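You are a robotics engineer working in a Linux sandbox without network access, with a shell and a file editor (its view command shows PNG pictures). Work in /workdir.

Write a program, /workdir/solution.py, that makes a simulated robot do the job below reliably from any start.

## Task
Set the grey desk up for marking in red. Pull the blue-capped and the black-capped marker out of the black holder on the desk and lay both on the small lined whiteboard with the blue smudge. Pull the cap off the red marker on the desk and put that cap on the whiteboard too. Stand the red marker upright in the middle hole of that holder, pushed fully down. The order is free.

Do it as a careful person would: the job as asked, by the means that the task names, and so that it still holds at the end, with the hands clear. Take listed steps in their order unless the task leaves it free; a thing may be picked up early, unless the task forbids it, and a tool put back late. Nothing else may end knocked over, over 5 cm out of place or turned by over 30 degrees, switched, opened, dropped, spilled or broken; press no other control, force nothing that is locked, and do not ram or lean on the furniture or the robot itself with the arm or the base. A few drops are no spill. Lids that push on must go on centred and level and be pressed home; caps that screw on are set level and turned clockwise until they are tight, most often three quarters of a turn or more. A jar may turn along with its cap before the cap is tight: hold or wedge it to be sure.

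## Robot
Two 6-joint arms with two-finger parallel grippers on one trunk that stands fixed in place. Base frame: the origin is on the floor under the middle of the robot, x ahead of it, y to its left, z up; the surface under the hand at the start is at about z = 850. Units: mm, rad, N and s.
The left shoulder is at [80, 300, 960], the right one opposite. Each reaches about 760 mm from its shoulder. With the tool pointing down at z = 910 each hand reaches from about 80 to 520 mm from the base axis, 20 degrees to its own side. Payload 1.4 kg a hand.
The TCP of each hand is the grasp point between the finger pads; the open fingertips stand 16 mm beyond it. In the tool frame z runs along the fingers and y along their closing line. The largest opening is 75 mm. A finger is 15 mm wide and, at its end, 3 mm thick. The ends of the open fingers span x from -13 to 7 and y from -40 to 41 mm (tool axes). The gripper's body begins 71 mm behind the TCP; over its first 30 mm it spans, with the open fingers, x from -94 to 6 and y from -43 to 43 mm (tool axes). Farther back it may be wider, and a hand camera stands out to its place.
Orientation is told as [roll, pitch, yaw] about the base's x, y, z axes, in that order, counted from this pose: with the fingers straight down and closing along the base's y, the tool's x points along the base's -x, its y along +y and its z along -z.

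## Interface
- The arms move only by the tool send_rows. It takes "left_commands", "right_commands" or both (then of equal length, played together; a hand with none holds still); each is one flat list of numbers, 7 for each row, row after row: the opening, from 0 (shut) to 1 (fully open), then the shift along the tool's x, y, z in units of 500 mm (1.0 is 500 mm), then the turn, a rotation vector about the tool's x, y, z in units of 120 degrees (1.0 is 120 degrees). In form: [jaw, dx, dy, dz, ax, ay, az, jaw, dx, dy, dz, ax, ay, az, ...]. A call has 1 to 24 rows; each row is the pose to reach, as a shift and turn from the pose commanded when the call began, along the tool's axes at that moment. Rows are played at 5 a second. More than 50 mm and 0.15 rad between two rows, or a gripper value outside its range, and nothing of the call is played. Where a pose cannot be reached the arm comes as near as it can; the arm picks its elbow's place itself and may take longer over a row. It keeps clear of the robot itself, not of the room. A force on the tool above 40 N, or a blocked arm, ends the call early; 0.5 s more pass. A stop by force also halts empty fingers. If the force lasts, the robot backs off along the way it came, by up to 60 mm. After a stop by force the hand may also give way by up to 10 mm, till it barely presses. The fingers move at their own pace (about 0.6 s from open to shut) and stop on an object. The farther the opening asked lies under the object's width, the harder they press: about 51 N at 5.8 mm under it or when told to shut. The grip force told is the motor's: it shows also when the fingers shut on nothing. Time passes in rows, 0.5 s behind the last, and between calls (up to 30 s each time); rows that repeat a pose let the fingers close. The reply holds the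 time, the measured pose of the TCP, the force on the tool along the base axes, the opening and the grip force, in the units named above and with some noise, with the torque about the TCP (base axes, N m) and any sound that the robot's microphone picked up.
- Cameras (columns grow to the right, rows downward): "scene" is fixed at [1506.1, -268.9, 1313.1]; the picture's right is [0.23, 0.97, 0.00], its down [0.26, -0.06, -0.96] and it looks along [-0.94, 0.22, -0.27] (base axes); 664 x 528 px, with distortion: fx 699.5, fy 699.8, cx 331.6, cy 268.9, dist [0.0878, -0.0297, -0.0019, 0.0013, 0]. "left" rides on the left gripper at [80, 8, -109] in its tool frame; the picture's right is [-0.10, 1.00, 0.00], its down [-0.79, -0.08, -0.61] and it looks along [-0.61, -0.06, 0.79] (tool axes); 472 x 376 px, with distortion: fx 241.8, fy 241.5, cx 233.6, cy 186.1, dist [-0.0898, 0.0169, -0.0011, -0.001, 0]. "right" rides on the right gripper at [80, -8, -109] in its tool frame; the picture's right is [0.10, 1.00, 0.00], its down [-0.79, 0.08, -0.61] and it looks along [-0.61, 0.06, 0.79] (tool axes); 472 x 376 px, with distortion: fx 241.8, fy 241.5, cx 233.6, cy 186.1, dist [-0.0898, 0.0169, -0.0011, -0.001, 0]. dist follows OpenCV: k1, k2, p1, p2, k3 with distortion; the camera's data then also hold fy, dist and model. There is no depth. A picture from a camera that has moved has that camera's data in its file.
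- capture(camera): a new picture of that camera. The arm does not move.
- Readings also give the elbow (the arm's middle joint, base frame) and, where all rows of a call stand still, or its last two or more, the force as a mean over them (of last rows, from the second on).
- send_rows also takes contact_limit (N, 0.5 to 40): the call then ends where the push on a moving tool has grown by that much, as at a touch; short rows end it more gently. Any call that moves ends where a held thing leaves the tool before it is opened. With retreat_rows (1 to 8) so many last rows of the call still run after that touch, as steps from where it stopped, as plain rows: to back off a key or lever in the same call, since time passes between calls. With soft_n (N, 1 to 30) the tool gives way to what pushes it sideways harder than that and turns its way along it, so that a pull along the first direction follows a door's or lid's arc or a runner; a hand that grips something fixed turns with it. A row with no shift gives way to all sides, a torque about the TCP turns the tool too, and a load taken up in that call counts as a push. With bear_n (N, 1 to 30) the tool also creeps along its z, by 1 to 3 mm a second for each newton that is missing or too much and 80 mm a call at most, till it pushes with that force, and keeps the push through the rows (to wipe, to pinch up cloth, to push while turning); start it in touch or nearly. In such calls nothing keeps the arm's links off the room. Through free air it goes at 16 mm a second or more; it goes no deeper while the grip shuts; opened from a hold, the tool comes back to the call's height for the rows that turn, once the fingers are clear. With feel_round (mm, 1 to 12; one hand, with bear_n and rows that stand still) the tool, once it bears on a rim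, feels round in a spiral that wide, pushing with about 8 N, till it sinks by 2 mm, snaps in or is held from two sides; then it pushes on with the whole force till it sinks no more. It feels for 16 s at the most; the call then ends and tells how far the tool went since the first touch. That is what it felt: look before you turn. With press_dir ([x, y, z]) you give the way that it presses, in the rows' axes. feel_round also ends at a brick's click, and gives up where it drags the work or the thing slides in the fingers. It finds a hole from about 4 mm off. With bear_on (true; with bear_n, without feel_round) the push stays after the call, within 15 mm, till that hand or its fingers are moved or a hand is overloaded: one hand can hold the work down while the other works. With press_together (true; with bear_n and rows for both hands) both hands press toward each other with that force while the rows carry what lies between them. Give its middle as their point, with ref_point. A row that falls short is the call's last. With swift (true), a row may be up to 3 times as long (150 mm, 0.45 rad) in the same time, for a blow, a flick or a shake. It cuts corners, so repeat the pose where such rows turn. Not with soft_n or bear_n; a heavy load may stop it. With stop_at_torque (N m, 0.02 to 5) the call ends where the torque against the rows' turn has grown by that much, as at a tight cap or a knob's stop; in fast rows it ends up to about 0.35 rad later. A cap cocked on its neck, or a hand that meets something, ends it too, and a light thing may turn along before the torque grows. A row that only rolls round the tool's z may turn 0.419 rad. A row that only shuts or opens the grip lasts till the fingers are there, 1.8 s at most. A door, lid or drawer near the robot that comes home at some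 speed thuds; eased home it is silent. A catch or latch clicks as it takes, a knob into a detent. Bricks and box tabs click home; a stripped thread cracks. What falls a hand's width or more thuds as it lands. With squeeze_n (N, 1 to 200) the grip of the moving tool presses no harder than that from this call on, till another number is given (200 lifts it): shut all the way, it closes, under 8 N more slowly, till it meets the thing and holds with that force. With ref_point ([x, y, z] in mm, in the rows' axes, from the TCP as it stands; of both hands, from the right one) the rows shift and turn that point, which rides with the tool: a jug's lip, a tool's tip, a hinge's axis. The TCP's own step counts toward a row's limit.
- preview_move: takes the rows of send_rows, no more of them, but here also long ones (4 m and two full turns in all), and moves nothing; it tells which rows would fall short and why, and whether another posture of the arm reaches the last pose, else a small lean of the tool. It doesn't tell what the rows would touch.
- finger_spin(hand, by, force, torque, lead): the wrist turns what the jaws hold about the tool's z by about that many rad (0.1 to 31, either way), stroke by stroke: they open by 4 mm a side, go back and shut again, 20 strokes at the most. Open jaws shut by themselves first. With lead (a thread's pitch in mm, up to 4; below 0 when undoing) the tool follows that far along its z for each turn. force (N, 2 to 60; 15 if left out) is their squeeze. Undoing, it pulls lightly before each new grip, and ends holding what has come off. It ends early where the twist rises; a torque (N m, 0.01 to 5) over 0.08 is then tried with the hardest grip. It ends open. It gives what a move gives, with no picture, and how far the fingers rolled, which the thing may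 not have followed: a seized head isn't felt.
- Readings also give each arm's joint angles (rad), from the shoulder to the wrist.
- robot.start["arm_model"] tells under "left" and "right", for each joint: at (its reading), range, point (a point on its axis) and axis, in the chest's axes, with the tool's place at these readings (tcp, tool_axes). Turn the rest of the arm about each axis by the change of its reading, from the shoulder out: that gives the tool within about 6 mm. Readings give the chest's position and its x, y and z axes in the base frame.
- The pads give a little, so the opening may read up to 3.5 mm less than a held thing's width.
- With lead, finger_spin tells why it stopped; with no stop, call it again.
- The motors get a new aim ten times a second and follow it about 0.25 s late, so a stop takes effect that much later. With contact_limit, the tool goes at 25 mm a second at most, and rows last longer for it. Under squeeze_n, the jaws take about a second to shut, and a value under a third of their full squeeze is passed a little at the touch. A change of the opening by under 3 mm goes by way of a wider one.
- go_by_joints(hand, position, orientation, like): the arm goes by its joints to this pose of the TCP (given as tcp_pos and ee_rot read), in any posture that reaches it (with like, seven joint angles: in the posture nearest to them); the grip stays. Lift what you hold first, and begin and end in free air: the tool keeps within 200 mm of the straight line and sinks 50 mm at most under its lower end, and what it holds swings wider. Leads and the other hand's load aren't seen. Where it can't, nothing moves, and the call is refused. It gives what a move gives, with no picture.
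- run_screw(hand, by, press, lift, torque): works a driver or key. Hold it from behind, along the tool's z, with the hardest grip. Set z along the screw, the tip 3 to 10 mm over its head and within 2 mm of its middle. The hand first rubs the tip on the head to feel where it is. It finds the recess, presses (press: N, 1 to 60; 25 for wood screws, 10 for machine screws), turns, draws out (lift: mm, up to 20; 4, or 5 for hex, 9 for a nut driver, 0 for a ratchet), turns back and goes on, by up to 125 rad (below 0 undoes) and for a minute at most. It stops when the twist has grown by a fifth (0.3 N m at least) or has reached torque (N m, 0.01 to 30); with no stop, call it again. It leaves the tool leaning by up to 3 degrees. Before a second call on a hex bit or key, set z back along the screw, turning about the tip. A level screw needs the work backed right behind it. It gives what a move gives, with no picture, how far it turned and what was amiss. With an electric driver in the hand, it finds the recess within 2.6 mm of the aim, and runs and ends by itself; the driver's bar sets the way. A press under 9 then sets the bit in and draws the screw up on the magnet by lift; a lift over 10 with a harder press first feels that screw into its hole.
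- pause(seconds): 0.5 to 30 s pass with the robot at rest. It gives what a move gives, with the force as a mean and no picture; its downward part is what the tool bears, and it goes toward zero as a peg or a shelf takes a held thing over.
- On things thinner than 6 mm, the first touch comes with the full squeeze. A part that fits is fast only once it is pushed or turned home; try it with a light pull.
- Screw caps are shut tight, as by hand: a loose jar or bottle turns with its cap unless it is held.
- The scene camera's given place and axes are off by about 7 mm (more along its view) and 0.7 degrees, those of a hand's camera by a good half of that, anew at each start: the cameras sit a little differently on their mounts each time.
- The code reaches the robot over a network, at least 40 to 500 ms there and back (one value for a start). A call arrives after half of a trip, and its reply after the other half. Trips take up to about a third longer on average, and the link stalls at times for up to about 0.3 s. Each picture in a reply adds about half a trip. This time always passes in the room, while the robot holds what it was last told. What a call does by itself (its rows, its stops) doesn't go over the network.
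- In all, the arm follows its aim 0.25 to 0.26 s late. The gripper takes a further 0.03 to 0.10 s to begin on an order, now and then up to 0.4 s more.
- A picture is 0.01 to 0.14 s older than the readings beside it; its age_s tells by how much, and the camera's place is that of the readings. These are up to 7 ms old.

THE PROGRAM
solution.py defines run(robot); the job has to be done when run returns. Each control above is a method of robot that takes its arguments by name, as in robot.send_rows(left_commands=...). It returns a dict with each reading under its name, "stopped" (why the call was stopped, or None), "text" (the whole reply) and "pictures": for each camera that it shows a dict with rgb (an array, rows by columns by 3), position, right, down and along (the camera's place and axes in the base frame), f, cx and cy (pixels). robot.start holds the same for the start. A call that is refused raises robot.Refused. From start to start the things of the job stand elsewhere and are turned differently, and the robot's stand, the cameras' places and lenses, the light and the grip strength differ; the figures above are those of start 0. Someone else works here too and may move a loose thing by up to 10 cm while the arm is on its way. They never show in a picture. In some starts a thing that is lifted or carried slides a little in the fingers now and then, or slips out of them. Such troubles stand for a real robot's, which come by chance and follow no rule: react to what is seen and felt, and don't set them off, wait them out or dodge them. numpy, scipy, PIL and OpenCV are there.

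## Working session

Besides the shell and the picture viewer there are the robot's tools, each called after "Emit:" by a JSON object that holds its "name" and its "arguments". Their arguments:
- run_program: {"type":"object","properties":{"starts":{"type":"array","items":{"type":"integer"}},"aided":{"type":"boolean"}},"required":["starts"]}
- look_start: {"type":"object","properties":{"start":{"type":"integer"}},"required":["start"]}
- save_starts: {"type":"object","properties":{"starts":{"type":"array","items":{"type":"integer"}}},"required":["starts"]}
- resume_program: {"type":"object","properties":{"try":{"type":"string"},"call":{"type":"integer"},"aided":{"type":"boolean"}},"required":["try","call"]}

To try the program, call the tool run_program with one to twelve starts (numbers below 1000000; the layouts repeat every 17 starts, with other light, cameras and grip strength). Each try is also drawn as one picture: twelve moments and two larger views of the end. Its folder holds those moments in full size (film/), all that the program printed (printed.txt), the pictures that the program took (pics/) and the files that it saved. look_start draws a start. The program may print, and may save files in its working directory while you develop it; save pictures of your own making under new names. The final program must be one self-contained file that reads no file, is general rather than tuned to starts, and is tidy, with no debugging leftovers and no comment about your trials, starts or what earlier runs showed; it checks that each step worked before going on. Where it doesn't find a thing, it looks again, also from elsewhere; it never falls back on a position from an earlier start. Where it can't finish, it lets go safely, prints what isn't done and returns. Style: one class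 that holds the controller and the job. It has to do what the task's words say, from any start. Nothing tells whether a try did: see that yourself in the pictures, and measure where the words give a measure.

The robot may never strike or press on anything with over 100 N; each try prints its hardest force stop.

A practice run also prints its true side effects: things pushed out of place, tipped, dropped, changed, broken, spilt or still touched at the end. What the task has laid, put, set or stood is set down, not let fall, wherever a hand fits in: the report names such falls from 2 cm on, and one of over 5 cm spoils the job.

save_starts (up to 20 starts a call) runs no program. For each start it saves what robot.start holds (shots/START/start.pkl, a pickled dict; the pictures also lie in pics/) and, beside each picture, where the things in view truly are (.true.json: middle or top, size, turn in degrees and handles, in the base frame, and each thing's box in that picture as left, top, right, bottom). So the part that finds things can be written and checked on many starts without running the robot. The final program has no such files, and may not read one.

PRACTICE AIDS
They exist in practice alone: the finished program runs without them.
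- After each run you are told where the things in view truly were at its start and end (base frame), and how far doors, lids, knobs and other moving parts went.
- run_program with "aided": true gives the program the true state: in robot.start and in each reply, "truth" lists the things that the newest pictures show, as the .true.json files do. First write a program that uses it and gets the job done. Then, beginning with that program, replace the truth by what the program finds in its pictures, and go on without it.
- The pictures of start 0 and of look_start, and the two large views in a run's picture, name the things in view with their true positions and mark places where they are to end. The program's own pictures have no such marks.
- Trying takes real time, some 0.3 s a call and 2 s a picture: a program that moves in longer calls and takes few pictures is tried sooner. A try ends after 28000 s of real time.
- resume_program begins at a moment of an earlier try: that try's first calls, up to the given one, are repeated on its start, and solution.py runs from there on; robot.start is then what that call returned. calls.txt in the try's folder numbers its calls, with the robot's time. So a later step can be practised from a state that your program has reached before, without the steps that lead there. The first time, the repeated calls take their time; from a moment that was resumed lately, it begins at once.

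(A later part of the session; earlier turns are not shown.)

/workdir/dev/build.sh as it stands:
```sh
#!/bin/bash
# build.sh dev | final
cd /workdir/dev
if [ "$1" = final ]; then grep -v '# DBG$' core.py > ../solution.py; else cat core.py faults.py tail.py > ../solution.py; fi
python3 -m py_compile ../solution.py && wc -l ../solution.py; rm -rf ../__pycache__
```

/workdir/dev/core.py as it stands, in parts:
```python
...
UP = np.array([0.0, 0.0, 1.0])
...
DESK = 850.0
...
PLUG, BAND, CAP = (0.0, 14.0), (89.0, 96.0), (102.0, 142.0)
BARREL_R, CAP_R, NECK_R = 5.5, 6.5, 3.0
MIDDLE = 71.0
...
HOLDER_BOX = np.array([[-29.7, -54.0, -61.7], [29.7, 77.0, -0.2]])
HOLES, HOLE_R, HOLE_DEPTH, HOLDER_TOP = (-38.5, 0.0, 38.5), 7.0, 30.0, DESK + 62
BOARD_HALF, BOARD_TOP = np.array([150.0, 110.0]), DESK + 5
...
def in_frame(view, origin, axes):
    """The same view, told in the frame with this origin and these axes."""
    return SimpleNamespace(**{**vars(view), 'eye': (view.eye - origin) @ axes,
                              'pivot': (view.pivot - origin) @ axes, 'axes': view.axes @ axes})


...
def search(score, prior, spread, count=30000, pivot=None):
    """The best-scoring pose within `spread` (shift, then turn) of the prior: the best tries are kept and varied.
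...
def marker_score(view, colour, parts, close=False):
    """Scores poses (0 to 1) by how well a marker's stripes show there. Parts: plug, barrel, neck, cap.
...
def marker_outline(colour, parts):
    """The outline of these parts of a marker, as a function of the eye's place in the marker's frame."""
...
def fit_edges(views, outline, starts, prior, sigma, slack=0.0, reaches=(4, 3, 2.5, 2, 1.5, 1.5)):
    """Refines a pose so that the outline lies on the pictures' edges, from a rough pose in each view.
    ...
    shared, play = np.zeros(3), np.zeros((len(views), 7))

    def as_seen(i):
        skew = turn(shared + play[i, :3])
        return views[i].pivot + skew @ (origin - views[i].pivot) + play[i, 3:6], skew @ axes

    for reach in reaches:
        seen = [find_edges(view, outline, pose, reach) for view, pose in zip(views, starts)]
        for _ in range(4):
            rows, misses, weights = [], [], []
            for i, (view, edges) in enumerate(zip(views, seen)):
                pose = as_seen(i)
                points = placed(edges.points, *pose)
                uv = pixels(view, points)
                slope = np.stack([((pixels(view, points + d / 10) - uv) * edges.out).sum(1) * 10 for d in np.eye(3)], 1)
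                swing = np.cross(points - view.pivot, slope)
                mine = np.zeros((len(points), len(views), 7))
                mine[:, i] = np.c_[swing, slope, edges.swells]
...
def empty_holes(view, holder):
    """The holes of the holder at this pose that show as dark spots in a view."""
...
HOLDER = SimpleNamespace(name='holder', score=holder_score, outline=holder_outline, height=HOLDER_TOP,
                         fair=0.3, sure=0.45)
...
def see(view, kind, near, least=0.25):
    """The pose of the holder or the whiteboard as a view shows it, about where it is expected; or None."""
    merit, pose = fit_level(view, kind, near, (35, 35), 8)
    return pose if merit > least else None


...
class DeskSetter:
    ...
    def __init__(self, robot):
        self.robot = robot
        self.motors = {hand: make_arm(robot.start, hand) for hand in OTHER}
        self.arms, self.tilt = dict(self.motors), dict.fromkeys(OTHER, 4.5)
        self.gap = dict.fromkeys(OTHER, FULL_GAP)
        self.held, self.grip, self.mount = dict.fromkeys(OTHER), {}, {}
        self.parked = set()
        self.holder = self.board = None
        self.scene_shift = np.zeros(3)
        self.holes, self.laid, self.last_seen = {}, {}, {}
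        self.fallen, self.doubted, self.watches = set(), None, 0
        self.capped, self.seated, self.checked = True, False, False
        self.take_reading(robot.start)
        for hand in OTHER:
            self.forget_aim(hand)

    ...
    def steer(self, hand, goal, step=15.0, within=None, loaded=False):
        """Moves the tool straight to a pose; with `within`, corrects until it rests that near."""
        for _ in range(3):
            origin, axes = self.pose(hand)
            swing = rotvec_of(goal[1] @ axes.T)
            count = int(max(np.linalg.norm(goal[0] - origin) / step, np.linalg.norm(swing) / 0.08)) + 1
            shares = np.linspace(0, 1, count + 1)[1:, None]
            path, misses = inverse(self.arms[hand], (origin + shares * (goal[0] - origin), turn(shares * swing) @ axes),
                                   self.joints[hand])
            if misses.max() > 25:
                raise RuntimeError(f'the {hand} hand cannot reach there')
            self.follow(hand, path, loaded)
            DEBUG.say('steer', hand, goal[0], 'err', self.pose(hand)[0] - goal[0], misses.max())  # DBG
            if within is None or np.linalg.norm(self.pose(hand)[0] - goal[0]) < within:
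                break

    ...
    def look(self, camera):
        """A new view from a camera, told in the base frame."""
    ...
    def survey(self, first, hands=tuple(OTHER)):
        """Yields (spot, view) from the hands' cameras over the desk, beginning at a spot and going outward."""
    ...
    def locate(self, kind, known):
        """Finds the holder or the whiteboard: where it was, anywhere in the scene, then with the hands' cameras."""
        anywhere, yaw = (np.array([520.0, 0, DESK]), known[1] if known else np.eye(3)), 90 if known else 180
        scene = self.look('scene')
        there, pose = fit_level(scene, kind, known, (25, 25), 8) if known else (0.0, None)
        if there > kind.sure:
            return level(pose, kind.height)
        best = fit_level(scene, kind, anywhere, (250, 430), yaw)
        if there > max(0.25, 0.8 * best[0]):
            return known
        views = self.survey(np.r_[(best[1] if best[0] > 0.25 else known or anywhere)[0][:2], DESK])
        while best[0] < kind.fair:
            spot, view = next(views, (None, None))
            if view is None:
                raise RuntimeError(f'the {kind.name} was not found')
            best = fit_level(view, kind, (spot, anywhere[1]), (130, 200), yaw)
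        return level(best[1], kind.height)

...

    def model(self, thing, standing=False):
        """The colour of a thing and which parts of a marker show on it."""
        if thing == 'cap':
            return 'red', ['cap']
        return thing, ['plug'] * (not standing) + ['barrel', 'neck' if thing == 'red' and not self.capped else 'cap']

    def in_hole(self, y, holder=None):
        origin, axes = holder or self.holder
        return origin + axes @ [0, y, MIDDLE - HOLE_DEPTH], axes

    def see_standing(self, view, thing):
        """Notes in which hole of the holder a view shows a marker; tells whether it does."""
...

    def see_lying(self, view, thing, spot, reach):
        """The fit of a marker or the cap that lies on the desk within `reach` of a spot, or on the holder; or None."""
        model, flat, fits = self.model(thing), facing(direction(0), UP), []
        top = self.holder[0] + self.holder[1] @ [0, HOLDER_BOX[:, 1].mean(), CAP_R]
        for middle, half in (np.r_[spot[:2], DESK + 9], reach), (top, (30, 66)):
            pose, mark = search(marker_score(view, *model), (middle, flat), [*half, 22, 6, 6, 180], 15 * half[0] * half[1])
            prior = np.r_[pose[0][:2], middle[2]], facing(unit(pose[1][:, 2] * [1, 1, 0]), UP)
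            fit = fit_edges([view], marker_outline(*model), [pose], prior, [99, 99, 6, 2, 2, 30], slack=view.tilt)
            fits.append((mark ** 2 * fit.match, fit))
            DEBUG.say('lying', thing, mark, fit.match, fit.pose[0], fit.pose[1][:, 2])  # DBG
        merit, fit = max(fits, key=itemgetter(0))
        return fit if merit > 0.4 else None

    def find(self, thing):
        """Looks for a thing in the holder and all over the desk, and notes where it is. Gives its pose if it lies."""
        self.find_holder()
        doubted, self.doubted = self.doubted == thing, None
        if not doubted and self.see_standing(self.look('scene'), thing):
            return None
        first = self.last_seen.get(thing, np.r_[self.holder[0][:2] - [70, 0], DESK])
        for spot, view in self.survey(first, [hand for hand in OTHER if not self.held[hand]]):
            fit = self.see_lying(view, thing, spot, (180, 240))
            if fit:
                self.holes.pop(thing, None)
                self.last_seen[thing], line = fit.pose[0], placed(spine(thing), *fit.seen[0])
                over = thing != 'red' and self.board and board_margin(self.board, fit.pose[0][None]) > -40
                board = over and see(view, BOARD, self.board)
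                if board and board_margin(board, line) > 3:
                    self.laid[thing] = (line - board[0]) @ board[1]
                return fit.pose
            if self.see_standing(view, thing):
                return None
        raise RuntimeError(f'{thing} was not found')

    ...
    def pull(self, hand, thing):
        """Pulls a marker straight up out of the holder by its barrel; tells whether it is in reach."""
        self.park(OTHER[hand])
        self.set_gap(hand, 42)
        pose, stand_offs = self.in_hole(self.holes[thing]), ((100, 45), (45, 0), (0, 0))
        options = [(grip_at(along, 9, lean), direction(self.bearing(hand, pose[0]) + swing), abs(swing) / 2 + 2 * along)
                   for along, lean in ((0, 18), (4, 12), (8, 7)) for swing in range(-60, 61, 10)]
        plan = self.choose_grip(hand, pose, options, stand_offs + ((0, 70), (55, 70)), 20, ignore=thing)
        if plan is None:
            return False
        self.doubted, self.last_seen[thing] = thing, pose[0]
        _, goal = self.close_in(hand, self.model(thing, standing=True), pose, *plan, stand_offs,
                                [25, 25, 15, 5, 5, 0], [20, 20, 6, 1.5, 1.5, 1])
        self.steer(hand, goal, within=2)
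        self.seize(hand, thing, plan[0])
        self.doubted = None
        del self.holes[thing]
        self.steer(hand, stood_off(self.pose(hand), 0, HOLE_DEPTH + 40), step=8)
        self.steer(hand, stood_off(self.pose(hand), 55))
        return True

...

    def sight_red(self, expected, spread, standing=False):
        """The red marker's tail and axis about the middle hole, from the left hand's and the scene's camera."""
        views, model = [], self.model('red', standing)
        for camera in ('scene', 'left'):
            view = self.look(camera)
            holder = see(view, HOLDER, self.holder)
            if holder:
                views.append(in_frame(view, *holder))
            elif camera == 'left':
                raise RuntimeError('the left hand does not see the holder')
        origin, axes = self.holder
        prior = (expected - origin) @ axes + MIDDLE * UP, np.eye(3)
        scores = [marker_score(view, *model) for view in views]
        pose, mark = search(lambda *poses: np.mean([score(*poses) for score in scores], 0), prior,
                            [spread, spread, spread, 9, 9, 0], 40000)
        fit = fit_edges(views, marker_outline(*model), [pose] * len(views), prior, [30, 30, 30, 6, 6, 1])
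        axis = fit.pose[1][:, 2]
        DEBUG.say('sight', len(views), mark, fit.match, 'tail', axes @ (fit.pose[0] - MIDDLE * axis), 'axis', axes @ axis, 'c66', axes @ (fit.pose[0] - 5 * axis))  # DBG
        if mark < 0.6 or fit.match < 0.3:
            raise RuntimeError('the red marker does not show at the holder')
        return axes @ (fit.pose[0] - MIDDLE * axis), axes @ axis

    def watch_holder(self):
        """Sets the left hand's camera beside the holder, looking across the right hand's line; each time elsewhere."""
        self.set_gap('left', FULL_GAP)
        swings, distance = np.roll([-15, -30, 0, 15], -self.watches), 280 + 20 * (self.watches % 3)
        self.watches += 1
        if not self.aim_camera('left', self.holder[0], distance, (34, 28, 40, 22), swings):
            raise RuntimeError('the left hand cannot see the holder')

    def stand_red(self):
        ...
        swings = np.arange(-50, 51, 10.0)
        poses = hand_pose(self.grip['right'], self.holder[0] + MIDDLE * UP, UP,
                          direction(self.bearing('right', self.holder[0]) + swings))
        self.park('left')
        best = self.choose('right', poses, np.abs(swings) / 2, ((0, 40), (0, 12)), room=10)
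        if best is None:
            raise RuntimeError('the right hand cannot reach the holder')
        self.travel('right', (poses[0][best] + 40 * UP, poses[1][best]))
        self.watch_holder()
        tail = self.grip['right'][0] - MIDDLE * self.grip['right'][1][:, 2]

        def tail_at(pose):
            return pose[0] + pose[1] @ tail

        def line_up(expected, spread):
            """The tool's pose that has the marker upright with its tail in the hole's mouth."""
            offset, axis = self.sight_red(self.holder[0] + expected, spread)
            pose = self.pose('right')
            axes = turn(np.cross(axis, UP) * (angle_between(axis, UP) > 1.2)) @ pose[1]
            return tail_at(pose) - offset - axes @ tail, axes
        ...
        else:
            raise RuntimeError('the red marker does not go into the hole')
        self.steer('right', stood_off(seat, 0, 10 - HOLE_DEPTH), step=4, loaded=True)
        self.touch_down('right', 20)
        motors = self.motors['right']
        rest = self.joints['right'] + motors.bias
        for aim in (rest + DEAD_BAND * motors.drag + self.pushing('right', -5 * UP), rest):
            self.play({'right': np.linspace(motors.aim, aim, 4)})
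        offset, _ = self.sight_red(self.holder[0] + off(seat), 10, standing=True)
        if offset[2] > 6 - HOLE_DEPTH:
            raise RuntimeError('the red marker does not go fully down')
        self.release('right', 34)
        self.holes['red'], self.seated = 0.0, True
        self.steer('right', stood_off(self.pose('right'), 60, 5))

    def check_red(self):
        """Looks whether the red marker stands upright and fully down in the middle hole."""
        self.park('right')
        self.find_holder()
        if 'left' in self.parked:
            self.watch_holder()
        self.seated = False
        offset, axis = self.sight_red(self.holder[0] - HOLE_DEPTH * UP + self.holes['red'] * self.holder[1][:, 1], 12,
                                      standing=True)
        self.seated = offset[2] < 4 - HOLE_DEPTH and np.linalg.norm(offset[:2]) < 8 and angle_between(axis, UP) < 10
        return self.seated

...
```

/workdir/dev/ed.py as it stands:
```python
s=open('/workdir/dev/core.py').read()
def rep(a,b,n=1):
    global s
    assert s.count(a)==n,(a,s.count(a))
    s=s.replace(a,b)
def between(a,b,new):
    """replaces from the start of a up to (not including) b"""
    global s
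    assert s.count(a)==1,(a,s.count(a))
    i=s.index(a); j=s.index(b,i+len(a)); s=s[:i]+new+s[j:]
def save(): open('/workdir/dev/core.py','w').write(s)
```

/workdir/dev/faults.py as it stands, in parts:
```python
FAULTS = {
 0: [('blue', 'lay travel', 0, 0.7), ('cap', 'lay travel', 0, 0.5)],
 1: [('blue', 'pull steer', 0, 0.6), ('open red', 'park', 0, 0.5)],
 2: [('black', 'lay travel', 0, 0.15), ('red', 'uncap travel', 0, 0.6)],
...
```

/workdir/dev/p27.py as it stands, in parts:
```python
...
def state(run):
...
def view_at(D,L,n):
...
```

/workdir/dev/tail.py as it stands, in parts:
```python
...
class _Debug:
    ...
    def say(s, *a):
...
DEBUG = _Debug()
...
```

View /tmp/a.png

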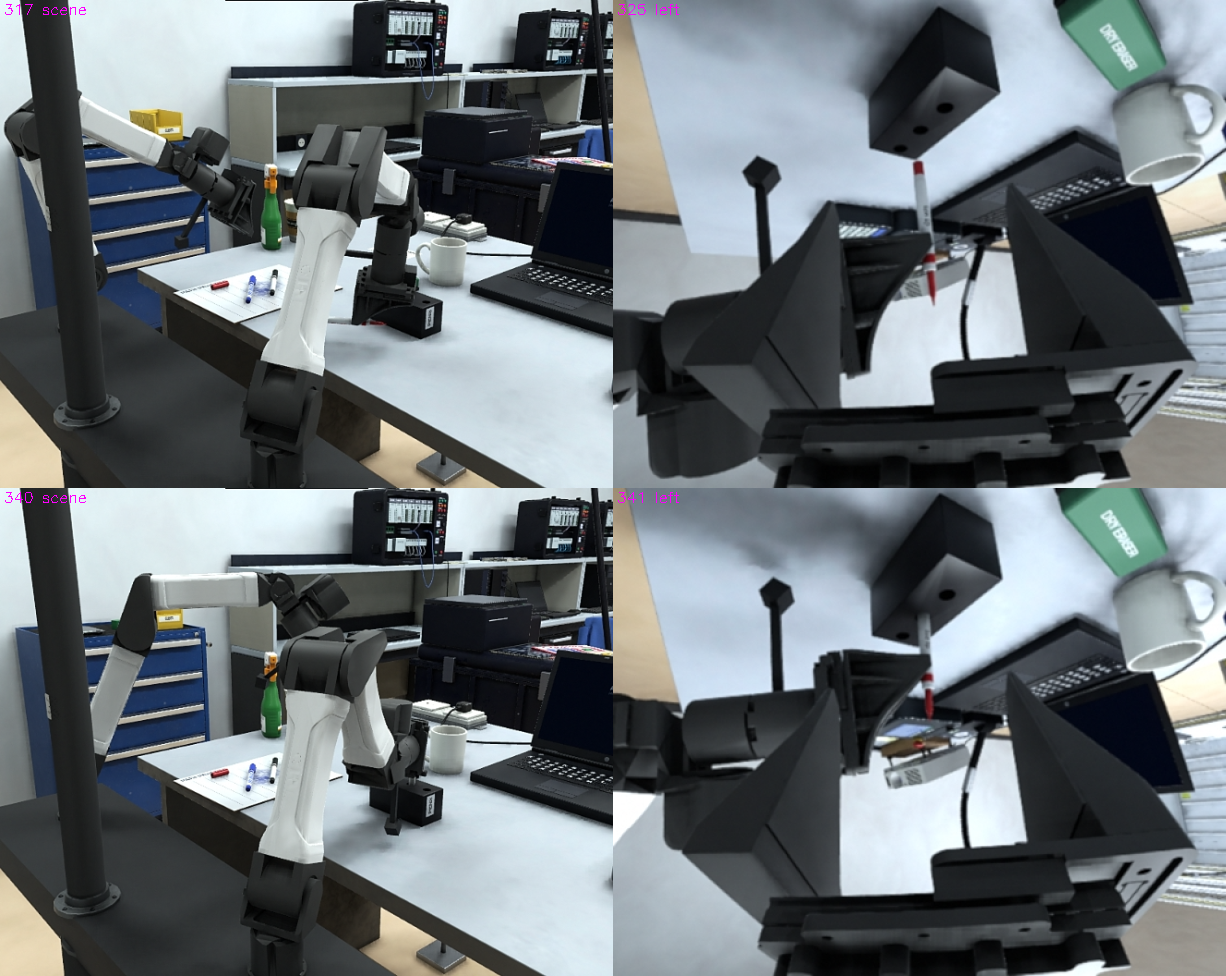

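```bash
cd /workdir; sed -n 38,113p runs/019_start155/debug.txt | grep -v -E '^\[[0-9]*\] steer' | cut -c1-125 | head -48; grep -h '] sight' runs/01[5-9]*/debug.txt | awk '{print $3, $4}' | sort | uniq -c | awk '$3<0.85{printf "%s:%s(%s) ",$2,$3,$1}'
```

```text
[20] ===== lay blue on the whiteboard
[21] whiteboard 0.27 [402.08 375.03 889.7 ] 1.23
[22] travel left [ 315.62  351.89 1032.97] err [-0.96  1.15  1.15] route 0 131.11 83.57
[23] whiteboard 0.74 [446.08 257.11 849.61] 2.15
[24] holder 0.45 [550.92 -81.18 905.96] 0.28
[25] holder 0.45 [551.31 -80.87 905.76] 0.33
[25] standing blue 0.93 38.50 [  0.  -38.5]
[27] travel left [ 465.42   16.21 1031.68] err [-1.19 -1.86 -1.09] route 0 111.91 78.82
[28] close_in blue 1.00 0.69 [548.67 -44.63 954.81] [ 0.01 -0.01  1.  ] skew [ 0.24  0.36 -0.03]
[30] close_in blue 1.00 0.70 [546.33 -44.43 954.59] [ 0.02 -0.01  1.  ] skew [0.36 0.07 0.43]
[32] close_in blue 1.00 0.61 [545.7  -45.42 954.62] [ 0.01 -0.01  1.  ] skew [-0.02  0.33  1.48]
        T blue marker [550.0, -43.0, 1015.0] yaw -90.0 tilt 0
        T blue marker [506.0, -16.0, 1036.0] yaw -90.0 tilt 0
[37] whiteboard 0.00 [446.08 257.11 855.  ] 2.15
[37] whiteboard 0.27 [403.96 379.24 888.07] 1.37
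        T blue marker [314.0, 354.0, 1023.0] yaw -59.0 tilt 53
[38] travel left [ 317.74  355.21 1032.97] err [-1.18  1.19  1.8 ] route 0 96.99 58.80
[39] whiteboard 0.56 [457.68 249.49 839.9 ] 2.73
        T blue marker [444.0, 299.0, 969.0] yaw -61.0 tilt 16
[40] travel left [440. 300. 980.] err [-1.49 -1.39 -0.68] route 0 51.94 308.47
        T blue marker [341.0, 316.0, 1017.0] yaw -67.0 tilt 53
[41] travel left [ 341.26  318.31 1032.97] err [ 2.22  0.32 -4.79] route 0 51.34 307.35
[42] whiteboard 0.68 [445.85 257.25 850.18] 2.30
[43] grip blue 0.92 0.64 0.64 [-1.32  0.    9.6 ] [-0.93  0.   -0.36] was [0. 0. 9.] [-0.95 -0.   -0.31] slid [-1.2   0.01  9
        T blue marker [415.0, 251.0, 900.0] yaw -41.0 tilt 92
[44] travel left [416.28 258.57 905.84] err [1.08 0.35 2.49] route 0 33.01 255.18
[45] whiteboard 0.00 [445.85 257.25 855.  ] 2.30
[45] whiteboard 0.27 [404.53 380.62 887.41] 1.40
        T blue marker [317.0, 351.0, 1021.0] yaw -61.0 tilt 52
[46] travel left [ 318.39  356.29 1032.97] err [-0.04 -2.24  0.03] route 0 35.53 255.17
[47] whiteboard 0.57 [456.87 255.97 844.72] 1.13
        T blue marker [445.0, 305.0, 969.0] yaw -65.0 tilt 17
[48] travel left [440. 300. 980.] err [ 0.18  3.62 -0.82] route 0 51.70 308.47
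        T blue marker [340.0, 314.0, 1018.0] yaw -70.0 tilt 53
[49] travel left [ 341.26  318.31 1032.97] err [ 1.01 -1.96 -3.55] route 0 50.97 311.85
[50] whiteboard 0.69 [445.27 257.15 850.32] 2.28
[51] grip blue 0.92 0.65 0.65 [-1.27  0.    9.53] [-0.93  0.   -0.36] was [-1.32  0.    9.6 ] [-0.93  0.   -0.36] slid [-1.27
        T blue marker [413.0, 251.0, 899.0] yaw -41.0 tilt 92
[52] travel left [415.75 258.52 905.76] err [-0.28  0.32  2.01] route 0 32.92 255.44
[53] whiteboard 0.00 [445.27 257.15 855.  ] 2.28
[53] whiteboard 0.27 [405.11 382.   886.86] 1.45
        T blue marker [319.0, 354.0, 1021.0] yaw -62.0 tilt 52
[54] travel left [ 319.05  357.39 1032.97] err [ 1.2  -0.52 -0.2 ] route 0 34.97 256.17
[55] whiteboard 0.58 [447.51 257.85 849.12] 2.04
[56] grip blue 0.89 0.63 0.63 [-1.3   0.02  9.6 ] [-0.93  0.   -0.36] was [-1.27  0.    9.53] [-0.93  0.   -0.36] slid [-1.32
        T blue marker [416.0, 255.0, 897.0] yaw -41.0 tilt 92
[57] travel left [417.97 259.32 905.84] err [-0.02  1.98 -0.48] route 0 33.00 254.80
[58] whiteboard 0.00 [447.51 257.85 855.  ] 2.04
2:0.50(11) 2:0.70(1) 2:0.74(22) 
```

```bash
cd /workdir; grep -E 'T (black|red)|FAULT|thud|=====|Could' runs/019_start160/debug.txt | awk '/FAULT/{f=1} f' | cut -c1-100 | grep -v 'T red' | head -16; echo; grep -B6 -A3 '\[173\] heard' runs/019_start160/debug.txt | cut -c1-130; echo; grep -v '^\[[0-9]*\] steer' runs/019_start154/debug.txt | grep -v -E '\] (standing|wrist|mount|holder|whiteboard)' | awk '/FAULT \[106/{f=1} f' | cut -c1-120 | head -16; cd dev; python3 sh.py 166 40 1 2; cp /tmp/a.png /tmp/b.png; grep -m3 -E 'lying red 0\.[89]' ../runs/019_start154/debug.txt | cut -c1-80
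```

```text
   FAULT [65] black pull steer 0 0.3
        T black marker [541.0, -111.0, 978.0] yaw -60.0 tilt 0
Could not lay black on the whiteboard: black slipped out of the fingers.
[65] ===== lay black on the whiteboard
Could not lay black on the whiteboard: black was not found.
[95] ===== lay black on the whiteboard
Could not lay black on the whiteboard: black was not found.
[124] ===== pull the cap off red
[155] ===== lay cap on the whiteboard
[169] ===== stand red in the middle hole
   !! [173] heard: thud
        T black marker [549.0, -31.0, 917.0] yaw -6.0 tilt 90
   FAULT [178] open red stand_red steer 0 0.9
   !! [178] heard: thud
Could not stand red in the middle hole: red slipped out of the fingers.
[179] ===== stand red in the middle hole

[167] steer left [404.48 250.21 864.01] err [0.2  0.3  6.11] 0.00
[169] steer left [408.5  252.45 905.21] err [-0.71 -0.02  1.72] 0.01
[169] ===== stand red in the middle hole
[170] grip red 0.93 0.61 0.62 [ 4.36 -0.01 13.89] [-0.96 -0.   -0.28] was [ 4.15 -0.   14.58] [-0.96 -0.   -0.26] slid [ 4.46 -0.0
[171] holder 0.52 [553.96 -82.38 914.27] 1.17
[172] travel left [440. 300. 980.] err [0.13 2.59 0.38] route 0 35.20 228.65
   !! [173] heard: thud
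        T black marker [549.0, -31.0, 917.0] yaw -6.0 tilt 90
        T red marker [551.0, -86.0, 1012.0] yaw -106.0 tilt 4
[173] travel right [ 542.83  -87.15 1031.08] err [ 0.29 -1.12 -3.85] route 2 47.19 35.03

   FAULT [106] open red park 0 0.5
        T red marker [507.0, -127.0, 885.0] yaw 144.0 tilt 62
Could not lay cap on the whiteboard: red slipped out of the fingers.
[106] ===== lay cap on the whiteboard
[107] travel right [ 440. -300.  980.] err [0.94 1.37 1.24] route 0 97.49 171.39
[109] grip cap 0.97 0.36 0.36 [1.74 0.03 6.42] [-1.    0.   -0.08] was [1.99 0.   6.17] [-1.   -0.   -0.09] slid [1.61 0
        T marker cap [401.0, 105.0, 926.0] yaw -41.0 tilt 90
        T marker cap [374.0, 128.0, 896.0] yaw 151.0 tilt 90
[111] travel left [373.57 130.37 902.75] err [ 1.34  0.24 -1.95] route 0 31.30 178.92
[113] grip cap 0.95 0.43 0.43 [ 1.46 -0.25  6.69] [-1.    0.   -0.08] was [1.74 0.   6.42] [-1.    0.   -0.08] slid [ 1.
[121] ===== stand red in the middle hole
[124] travel left [440. 300. 980.] err [ 0.53 -0.01  2.46] route 0 34.31 222.40
[126] travel right [ 394.99 -283.81 1032.76] err [-0.25  0.18  1.12] route 0 95.77 150.43
[127] lying red 0.77 0.39 [ 521.45 -129.33  858.6 ] [0.97 0.23 0.  ]
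[127] lying red 0.75 0.18 [ 550.87 -101.    917.44] [0.58 0.82 0.  ]
[128] travel right [ 440. -300.  980.] err [-0.11  0.05  0.88] route 0 97.49 152.13
[80] lying red 0.99 0.79 [ 523.84 -185.48  857.44] [0.01 1.   0.02]
[147] lying red 0.80 0.28 [ 546.05 -134.98  859.84] [0.87 0.49 0.  ]
[152] lying red 0.81 0.58 [ 465.76 -100.97  868.73] [-0.94  0.33 -0.06]
```

```bash
cd /workdir; grep -E 'lying red' runs/019_start160/debug.txt | awk -F'[][]' '$2>178 && $2<212' | cut -c1-80 | awk 'NR%2==1'; cd dev; n=$(grep -E 'lying red' ../runs/019_start160/debug.txt | awk -F'[][]' '$2>178{print $2}' | uniq | head -3 | paste -sd,); python3 sh.py 160 $n 1 3
```

```text
[185] lying red 0.78 0.47 [715.96 -83.19 859.29] [-1.    0.08 -0.  ]
[188] lying red 0.71 0.26 [765.73 -77.73 860.79] [ 1.  0. -0.]
[191] lying red 0.71 0.36 [ 680.39 -136.26  857.06] [-0.49 -0.87  0.01]
[193] lying red 0.71 0.35 [627.83 -82.38 859.21] [-1.   -0.03 -0.  ]
[196] lying red 0.65 0.27 [ 730.37 -146.45  859.17] [ 0.08 -1.   -0.  ]
[198] lying red 0.75 0.38 [380.5  174.72 860.16] [-0.35 -0.94 -0.  ]
[201] lying red 0.73 0.25 [ 685.62 -135.23  858.1 ] [-0.66 -0.75  0.02]
[203] lying red 0.00 0.00 [ 479.31 -440.5   859.  ] [-0.85  0.52  0.  ]
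[206] lying red 0.00 0.00 [649.31 219.5  859.  ] [-0.85  0.52  0.  ]
[208] lying red 0.75 0.41 [336.91 254.6  859.22] [-0.96  0.29 -0.  ]
```

View /tmp/a.png

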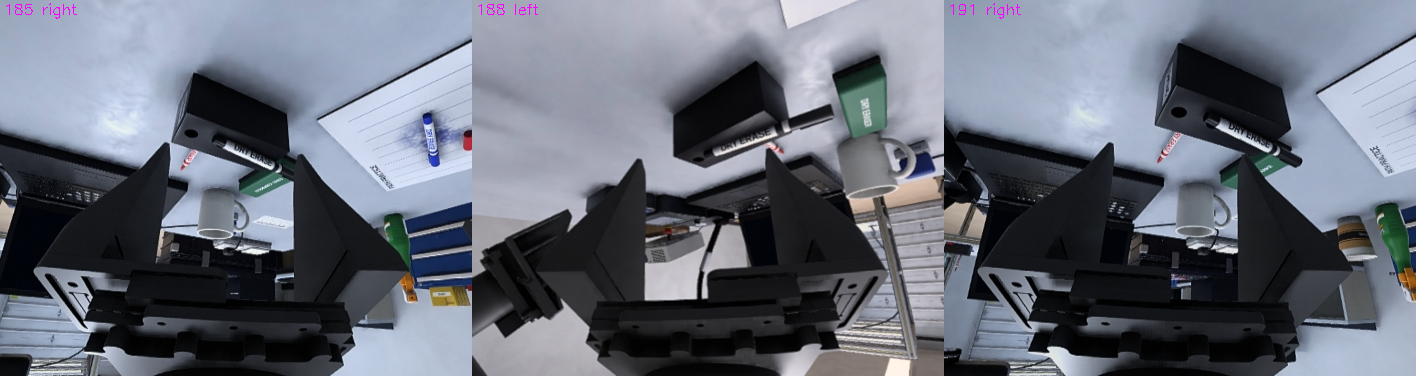

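```bash
cd /workdir/dev; cp core.py core_v7.py; python3 - <<'EOF'
from ed import *
import ed
ed.s=ed.s.replace('self.holes','self.standing')
rep('''            boxes = {thing: np.array([[-8, y - 8, 0], [8, y + 8, CAP[1] - HOLE_DEPTH]]) for thing, y in self.standing.items()}
''','''            boxes = {thing: tail + [[-8, -8, 0], [8, 8, CAP[1]]] for thing, tail in self.standing.items()}
''')
between('    def in_hole(','    def see_lying(','''    def see_standing(self, view, thing, on_top=False):
        """Notes where a view shows a marker standing, in a hole or with `on_top` also on the holder; tells if it does.

        The note is the place of its tail in the holder's frame.
        """
        holder = thing != 'cap' and see(view, HOLDER, self.holder)
        if not holder:
            return False
        ruled_out = empty_holes(view, holder) + [tail[1] for other, tail in self.standing.items() if other != thing]
        view, found = in_frame(view, *holder), [(0.78, None)]
        for tail in (np.array([0, y, -HOLE_DEPTH]) for y in HOLES if y not in ruled_out):
            score = marker_score(view, *self.model(thing, sunk=True))
            found.append((search(score, (tail + MIDDLE * UP, np.eye(3)), [4, 4, 5, 4, 4, 0], 2000)[1], tail))
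        if on_top:
            pose, mark = search(marker_score(view, *self.model(thing)), (HOLDER_MIDDLE + MIDDLE * UP, np.eye(3)),
                                [30, 66, 4, 3, 3, 0])
            found.append((mark - 0.1, (pose[0] - MIDDLE * pose[1][:, 2]) * [1, 1, 0]))
        DEBUG.say('standing', thing, *[x for f in found[1:] for x in f], ruled_out)  # DBG
        tail = max(found, key=itemgetter(0))[1]
        if tail is not None:
            self.standing[thing] = tail
        return tail is not None

''')
rep('''HOLES, HOLE_R, HOLE_DEPTH, HOLDER_TOP =''','''HOLDER_MIDDLE = HOLDER_BOX.mean(0) * [1, 1, 0]
HOLES, HOLE_R, HOLE_DEPTH, HOLDER_TOP =''')
rep("top = self.holder[0] + self.holder[1] @ [0, HOLDER_BOX[:, 1].mean(), CAP_R]","top = placed(HOLDER_MIDDLE + CAP_R * UP, *self.holder)[0]")
rep("def model(self, thing, standing=False):","def model(self, thing, sunk=False):")
rep('''which parts of a marker show on it."""''','''which parts of a marker show on it; `sunk` in a hole, its plug does not."""''')
rep("['plug'] * (not standing)","['plug'] * (not sunk)")
rep("            if self.see_standing(view, thing):\n","            if self.see_standing(view, thing, on_top=True):\n")
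rep('''        pose, stand_offs = self.in_hole(self.standing[thing]), ((100, 45), (45, 0), (0, 0))
''','''        pose = placed(self.standing[thing] + MIDDLE * UP, *self.holder)[0], self.holder[1]
        stand_offs = (100, 45), (45, 0), (0, 0)
''')
rep("self.model(thing, standing=True), pose","self.model(thing, sunk=True), pose")
rep("self.standing['red'], self.seated = 0.0, True","self.standing['red'], self.seated = -HOLE_DEPTH * UP, True")
rep("10, standing=True)","10, sunk=True)")
between("        if 'left' in self.parked:\n","        self.seated = offset[2]","""        self.watch_holder()
        self.seated = False
        offset, axis = self.sight_red(placed(self.standing['red'], *self.holder)[0], 12, sunk=True)
""")
between("    def sight_red(","        axis = fit.pose[1][:, 2]\n        DEBUG.say('sight'",'''    def sight_red(self, expected, spread, sunk=False):
        """The red marker's tail and axis about the middle hole, from the left hand's camera.

        The scene's camera helps where the arms do not hide the marker from it.
        """
        views, model = [], self.model('red', sunk)
        for camera in ('scene', 'left'):
            view = self.look(camera)
            holder = see(view, HOLDER, self.holder)
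            if holder:
                views.append(in_frame(view, *holder))
            elif camera == 'left':
                raise RuntimeError('the left hand does not see the holder')
        origin, axes = self.holder
        prior = (expected - origin) @ axes + MIDDLE * UP, np.eye(3)
        scores = [marker_score(view, *model) for view in views]
        pose, _ = search(lambda *poses: np.mean([score(*poses) for score in scores], 0), prior,
                         [spread, spread, spread, 9, 9, 0], 40000)
        marks = [score(pose[0][None], pose[1][None])[0] for score in scores]
        views = views if marks[0] > 0.4 else views[-1:]
        fit = fit_edges(views, marker_outline(*model), [pose] * len(views), prior, [30, 30, 30, 6, 6, 1])
''')
rep("DEBUG.say('sight', len(views), mark, fit.match","DEBUG.say('sight', len(views), marks, fit.match")
rep("if mark < 0.6 or fit.match < 0.3:\n            raise RuntimeError('the red marker does not show","if marks[-1] < 0.6 or fit.match < 0.3:\n            raise RuntimeError('the red marker does not show")
rep('''        views = self.survey(np.r_[(best[1] if best[0] > 0.25 else known or anywhere)[0][:2], DESK])
        while best[0] < kind.fair:
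''','''        views = self.survey(np.r_[(known or (best[1] if best[0] > 0.25 else anywhere))[0][:2], DESK])
        while best[0] < (kind.sure if known else kind.fair):
''')
rep('''        for _ in range(4):
            if on_board:''','''        for _ in range(3):
            if on_board:''')
ed.save()
EOF
grep -n 'in_hole\|standing=' core.py; python3 - <<'EOF'
import numpy as np
def placed(points, origins, frames): return origins[..., None, :] + points @ np.swapaxes(frames, -1, -2)
print(placed(np.array([1.,2,3]),np.zeros(3),np.eye(3)))
EOF
cat > p28.py <<'EOF'
from p27 import *
for run,th,capped in (('019_start166','blue',1),('019_start160','black',1),('019_start155','black',1),('019_start154','red',0),('018_start143','black',1)):
    D,L,txt=state('/workdir/runs/'+run); D.capped=capped; print(run)
    ns=sorted({int(n) for n in re.findall(r'\[(\d+)\] lying %s'%th,txt)})[:7]
    for n in ns:
        DEBUG.n=n; D.standing={}; out=DEBUG.out
        import io; DEBUG.out=io.StringIO(); r=D.see_standing(view_at(D,L,n),th,True); t=DEBUG.out.getvalue().split('\n'); DEBUG.out=out
        print('  ',r,[l for l in t if 'standing' in l])
EOF
python3 p28.py
```

```text
[[1. 2. 3.]]
019_start166
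   True ['[40] standing blue 0.00 [  0.  -38.5 -30. ] 0.61 [  0.   38.5 -30. ] 0.89 [-24.59  50.81  -0.  ] [0.]']
   False []
   True ['[46] standing blue 0.00 [  0.  -38.5 -30. ] 0.58 [  0.   38.5 -30. ] 0.81 [-24.04  49.83  -0.  ] [0.]']
   False ['[48] standing blue 0.00 [  0.  -38.5 -30. ] 0.71 [-23.39  48.49  -0.  ] [ 0.  38.5]']
   True ['[51] standing blue 0.00 [  0.  -38.5 -30. ] 0.79 [-26.62  50.65  -0.  ] [ 0.  38.5]']
   True ['[53] standing blue 0.00 [  0.  -38.5 -30. ] 0.81 [-20.76  55.64  -0.  ] [ 0.  38.5]']
   False ['[56] standing blue 0.00 [  0.  -38.5 -30. ] 0.77 [-22.59  48.55  -0.  ] [ 0.  38.5]']
019_start160
   True ['[71] standing black 0.74 [  0.  -38.5 -30. ] 0.81 [ -5.74 -26.24  -0.  ] [ 0.  38.5]']
   True ['[75] standing black 0.72 [  0.   38.5 -30. ] 0.82 [ -8.44 -31.62   0.  ] [-38.5   0. ]']
   False ['[78] standing black 0.72 [ -9.92 -27.59  -0.  ] [-38.5   0.   38.5]']
   True ['[80] standing black 0.81 [ -6.04 -31.12  -0.  ] [-38.5   0.   38.5]']
   False ['[83] standing black 0.00 [  0.  -38.5 -30. ] 0.58 [  3.96 -26.29   0.  ] [ 0.  38.5]']
   True ['[85] standing black 0.83 [ -9.1  -34.04   0.  ] [-38.5   0.   38.5]']
   False ['[88] standing black 0.73 [ -9.03 -25.93  -0.  ] [-38.5   0.   38.5]']
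019_start155
   False ['[81] standing black 0.00 [  0.  -38.5 -30. ] 0.58 [ -4.66 -43.42   0.  ] [ 0.  38.5]']
   True ['[84] standing black 0.94 [  0.  -38.5 -30. ] 0.00 [  0.   38.5 -30. ] 0.65 [-3.75 32.69 -0.  ] [0.]']
   False ['[107] standing black 0.00 [  0.  -38.5 -30. ] 0.57 [ -6.27 -13.47   0.  ] [ 0.  38.5]']
   False []
   False ['[115] standing black 0.00 [  0.  -38.5 -30. ] 0.00 [  0.   0. -30.] 0.58 [ 2.49 22.36  0.  ] [38.5]']
   False ['[117] standing black 0.00 [  0.  -38.5 -30. ] 0.63 [  4.01 -27.1   -0.  ] [ 0.  38.5]']
019_start154
   False ['[80] standing red 0.00 [  0.  -38.5 -30. ] -0.10 [  5.89 -22.48  -0.  ] [ 0.  38.5]']
   False ['[127] standing red 0.00 [  0.  -38.5 -30. ] 0.00 [  0.   0. -30.] 0.00 [  0.   38.5 -30. ] -0.10 [  5.89 -22.48  -0.  ] []']
   False ['[133] standing red 0.36 [-32.74   6.24  -0.  ] [-38.5   0.   38.5]']
   False ['[139] standing red 0.00 [  0.   38.5 -30. ] 0.63 [-31.66   4.69  -0.  ] [-38.5   0. ]']
   False ['[142] standing red 0.00 [  0.   38.5 -30. ] 0.37 [-31.69   4.78  -0.  ] [-38.5   0. ]']
   False ['[145] standing red 0.00 [  0.   0. -30.] 0.00 [  0.   38.5 -30. ] -0.10 [  5.89 -22.48  -0.  ] [-38.5]']
   False ['[147] standing red 0.36 [-31.18   5.18  -0.  ] [-38.5   0.   38.5]']
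018_start143
   False ['[74] standing black 0.60 [14.91 37.58 -0.  ] [-38.5   0.   38.5]']
   False ['[78] standing black 0.64 [-10.92  43.63   0.  ] [-38.5   0.   38.5]']
   False ['[81] standing black 0.60 [ 9.56 31.22 -0.  ] [-38.5   0.   38.5]']
   False ['[83] standing black 0.62 [ 13.37 -47.63  -0.  ] [-38.5   0.   38.5]']
   False ['[92] standing black 0.59 [ 15.89 -40.03   0.  ] [-38.5   0.   38.5]']
   False ['[194] standing black 0.00 [  0.   0. -30.] 0.59 [ 15.87 -30.99   0.  ] [-38.5  38.5]']
   False ['[202] standing black 0.00 [  0.   0. -30.] 0.59 [ 17.   -33.09  -0.  ] [-38.5  38.5]']
```

```bash
cd /workdir/dev; cp core.py core_v8.py; ./build.sh dev; python3 -m pyflakes ../solution.py 2>/dev/null | head
```

```text
1473 ../solution.py
```

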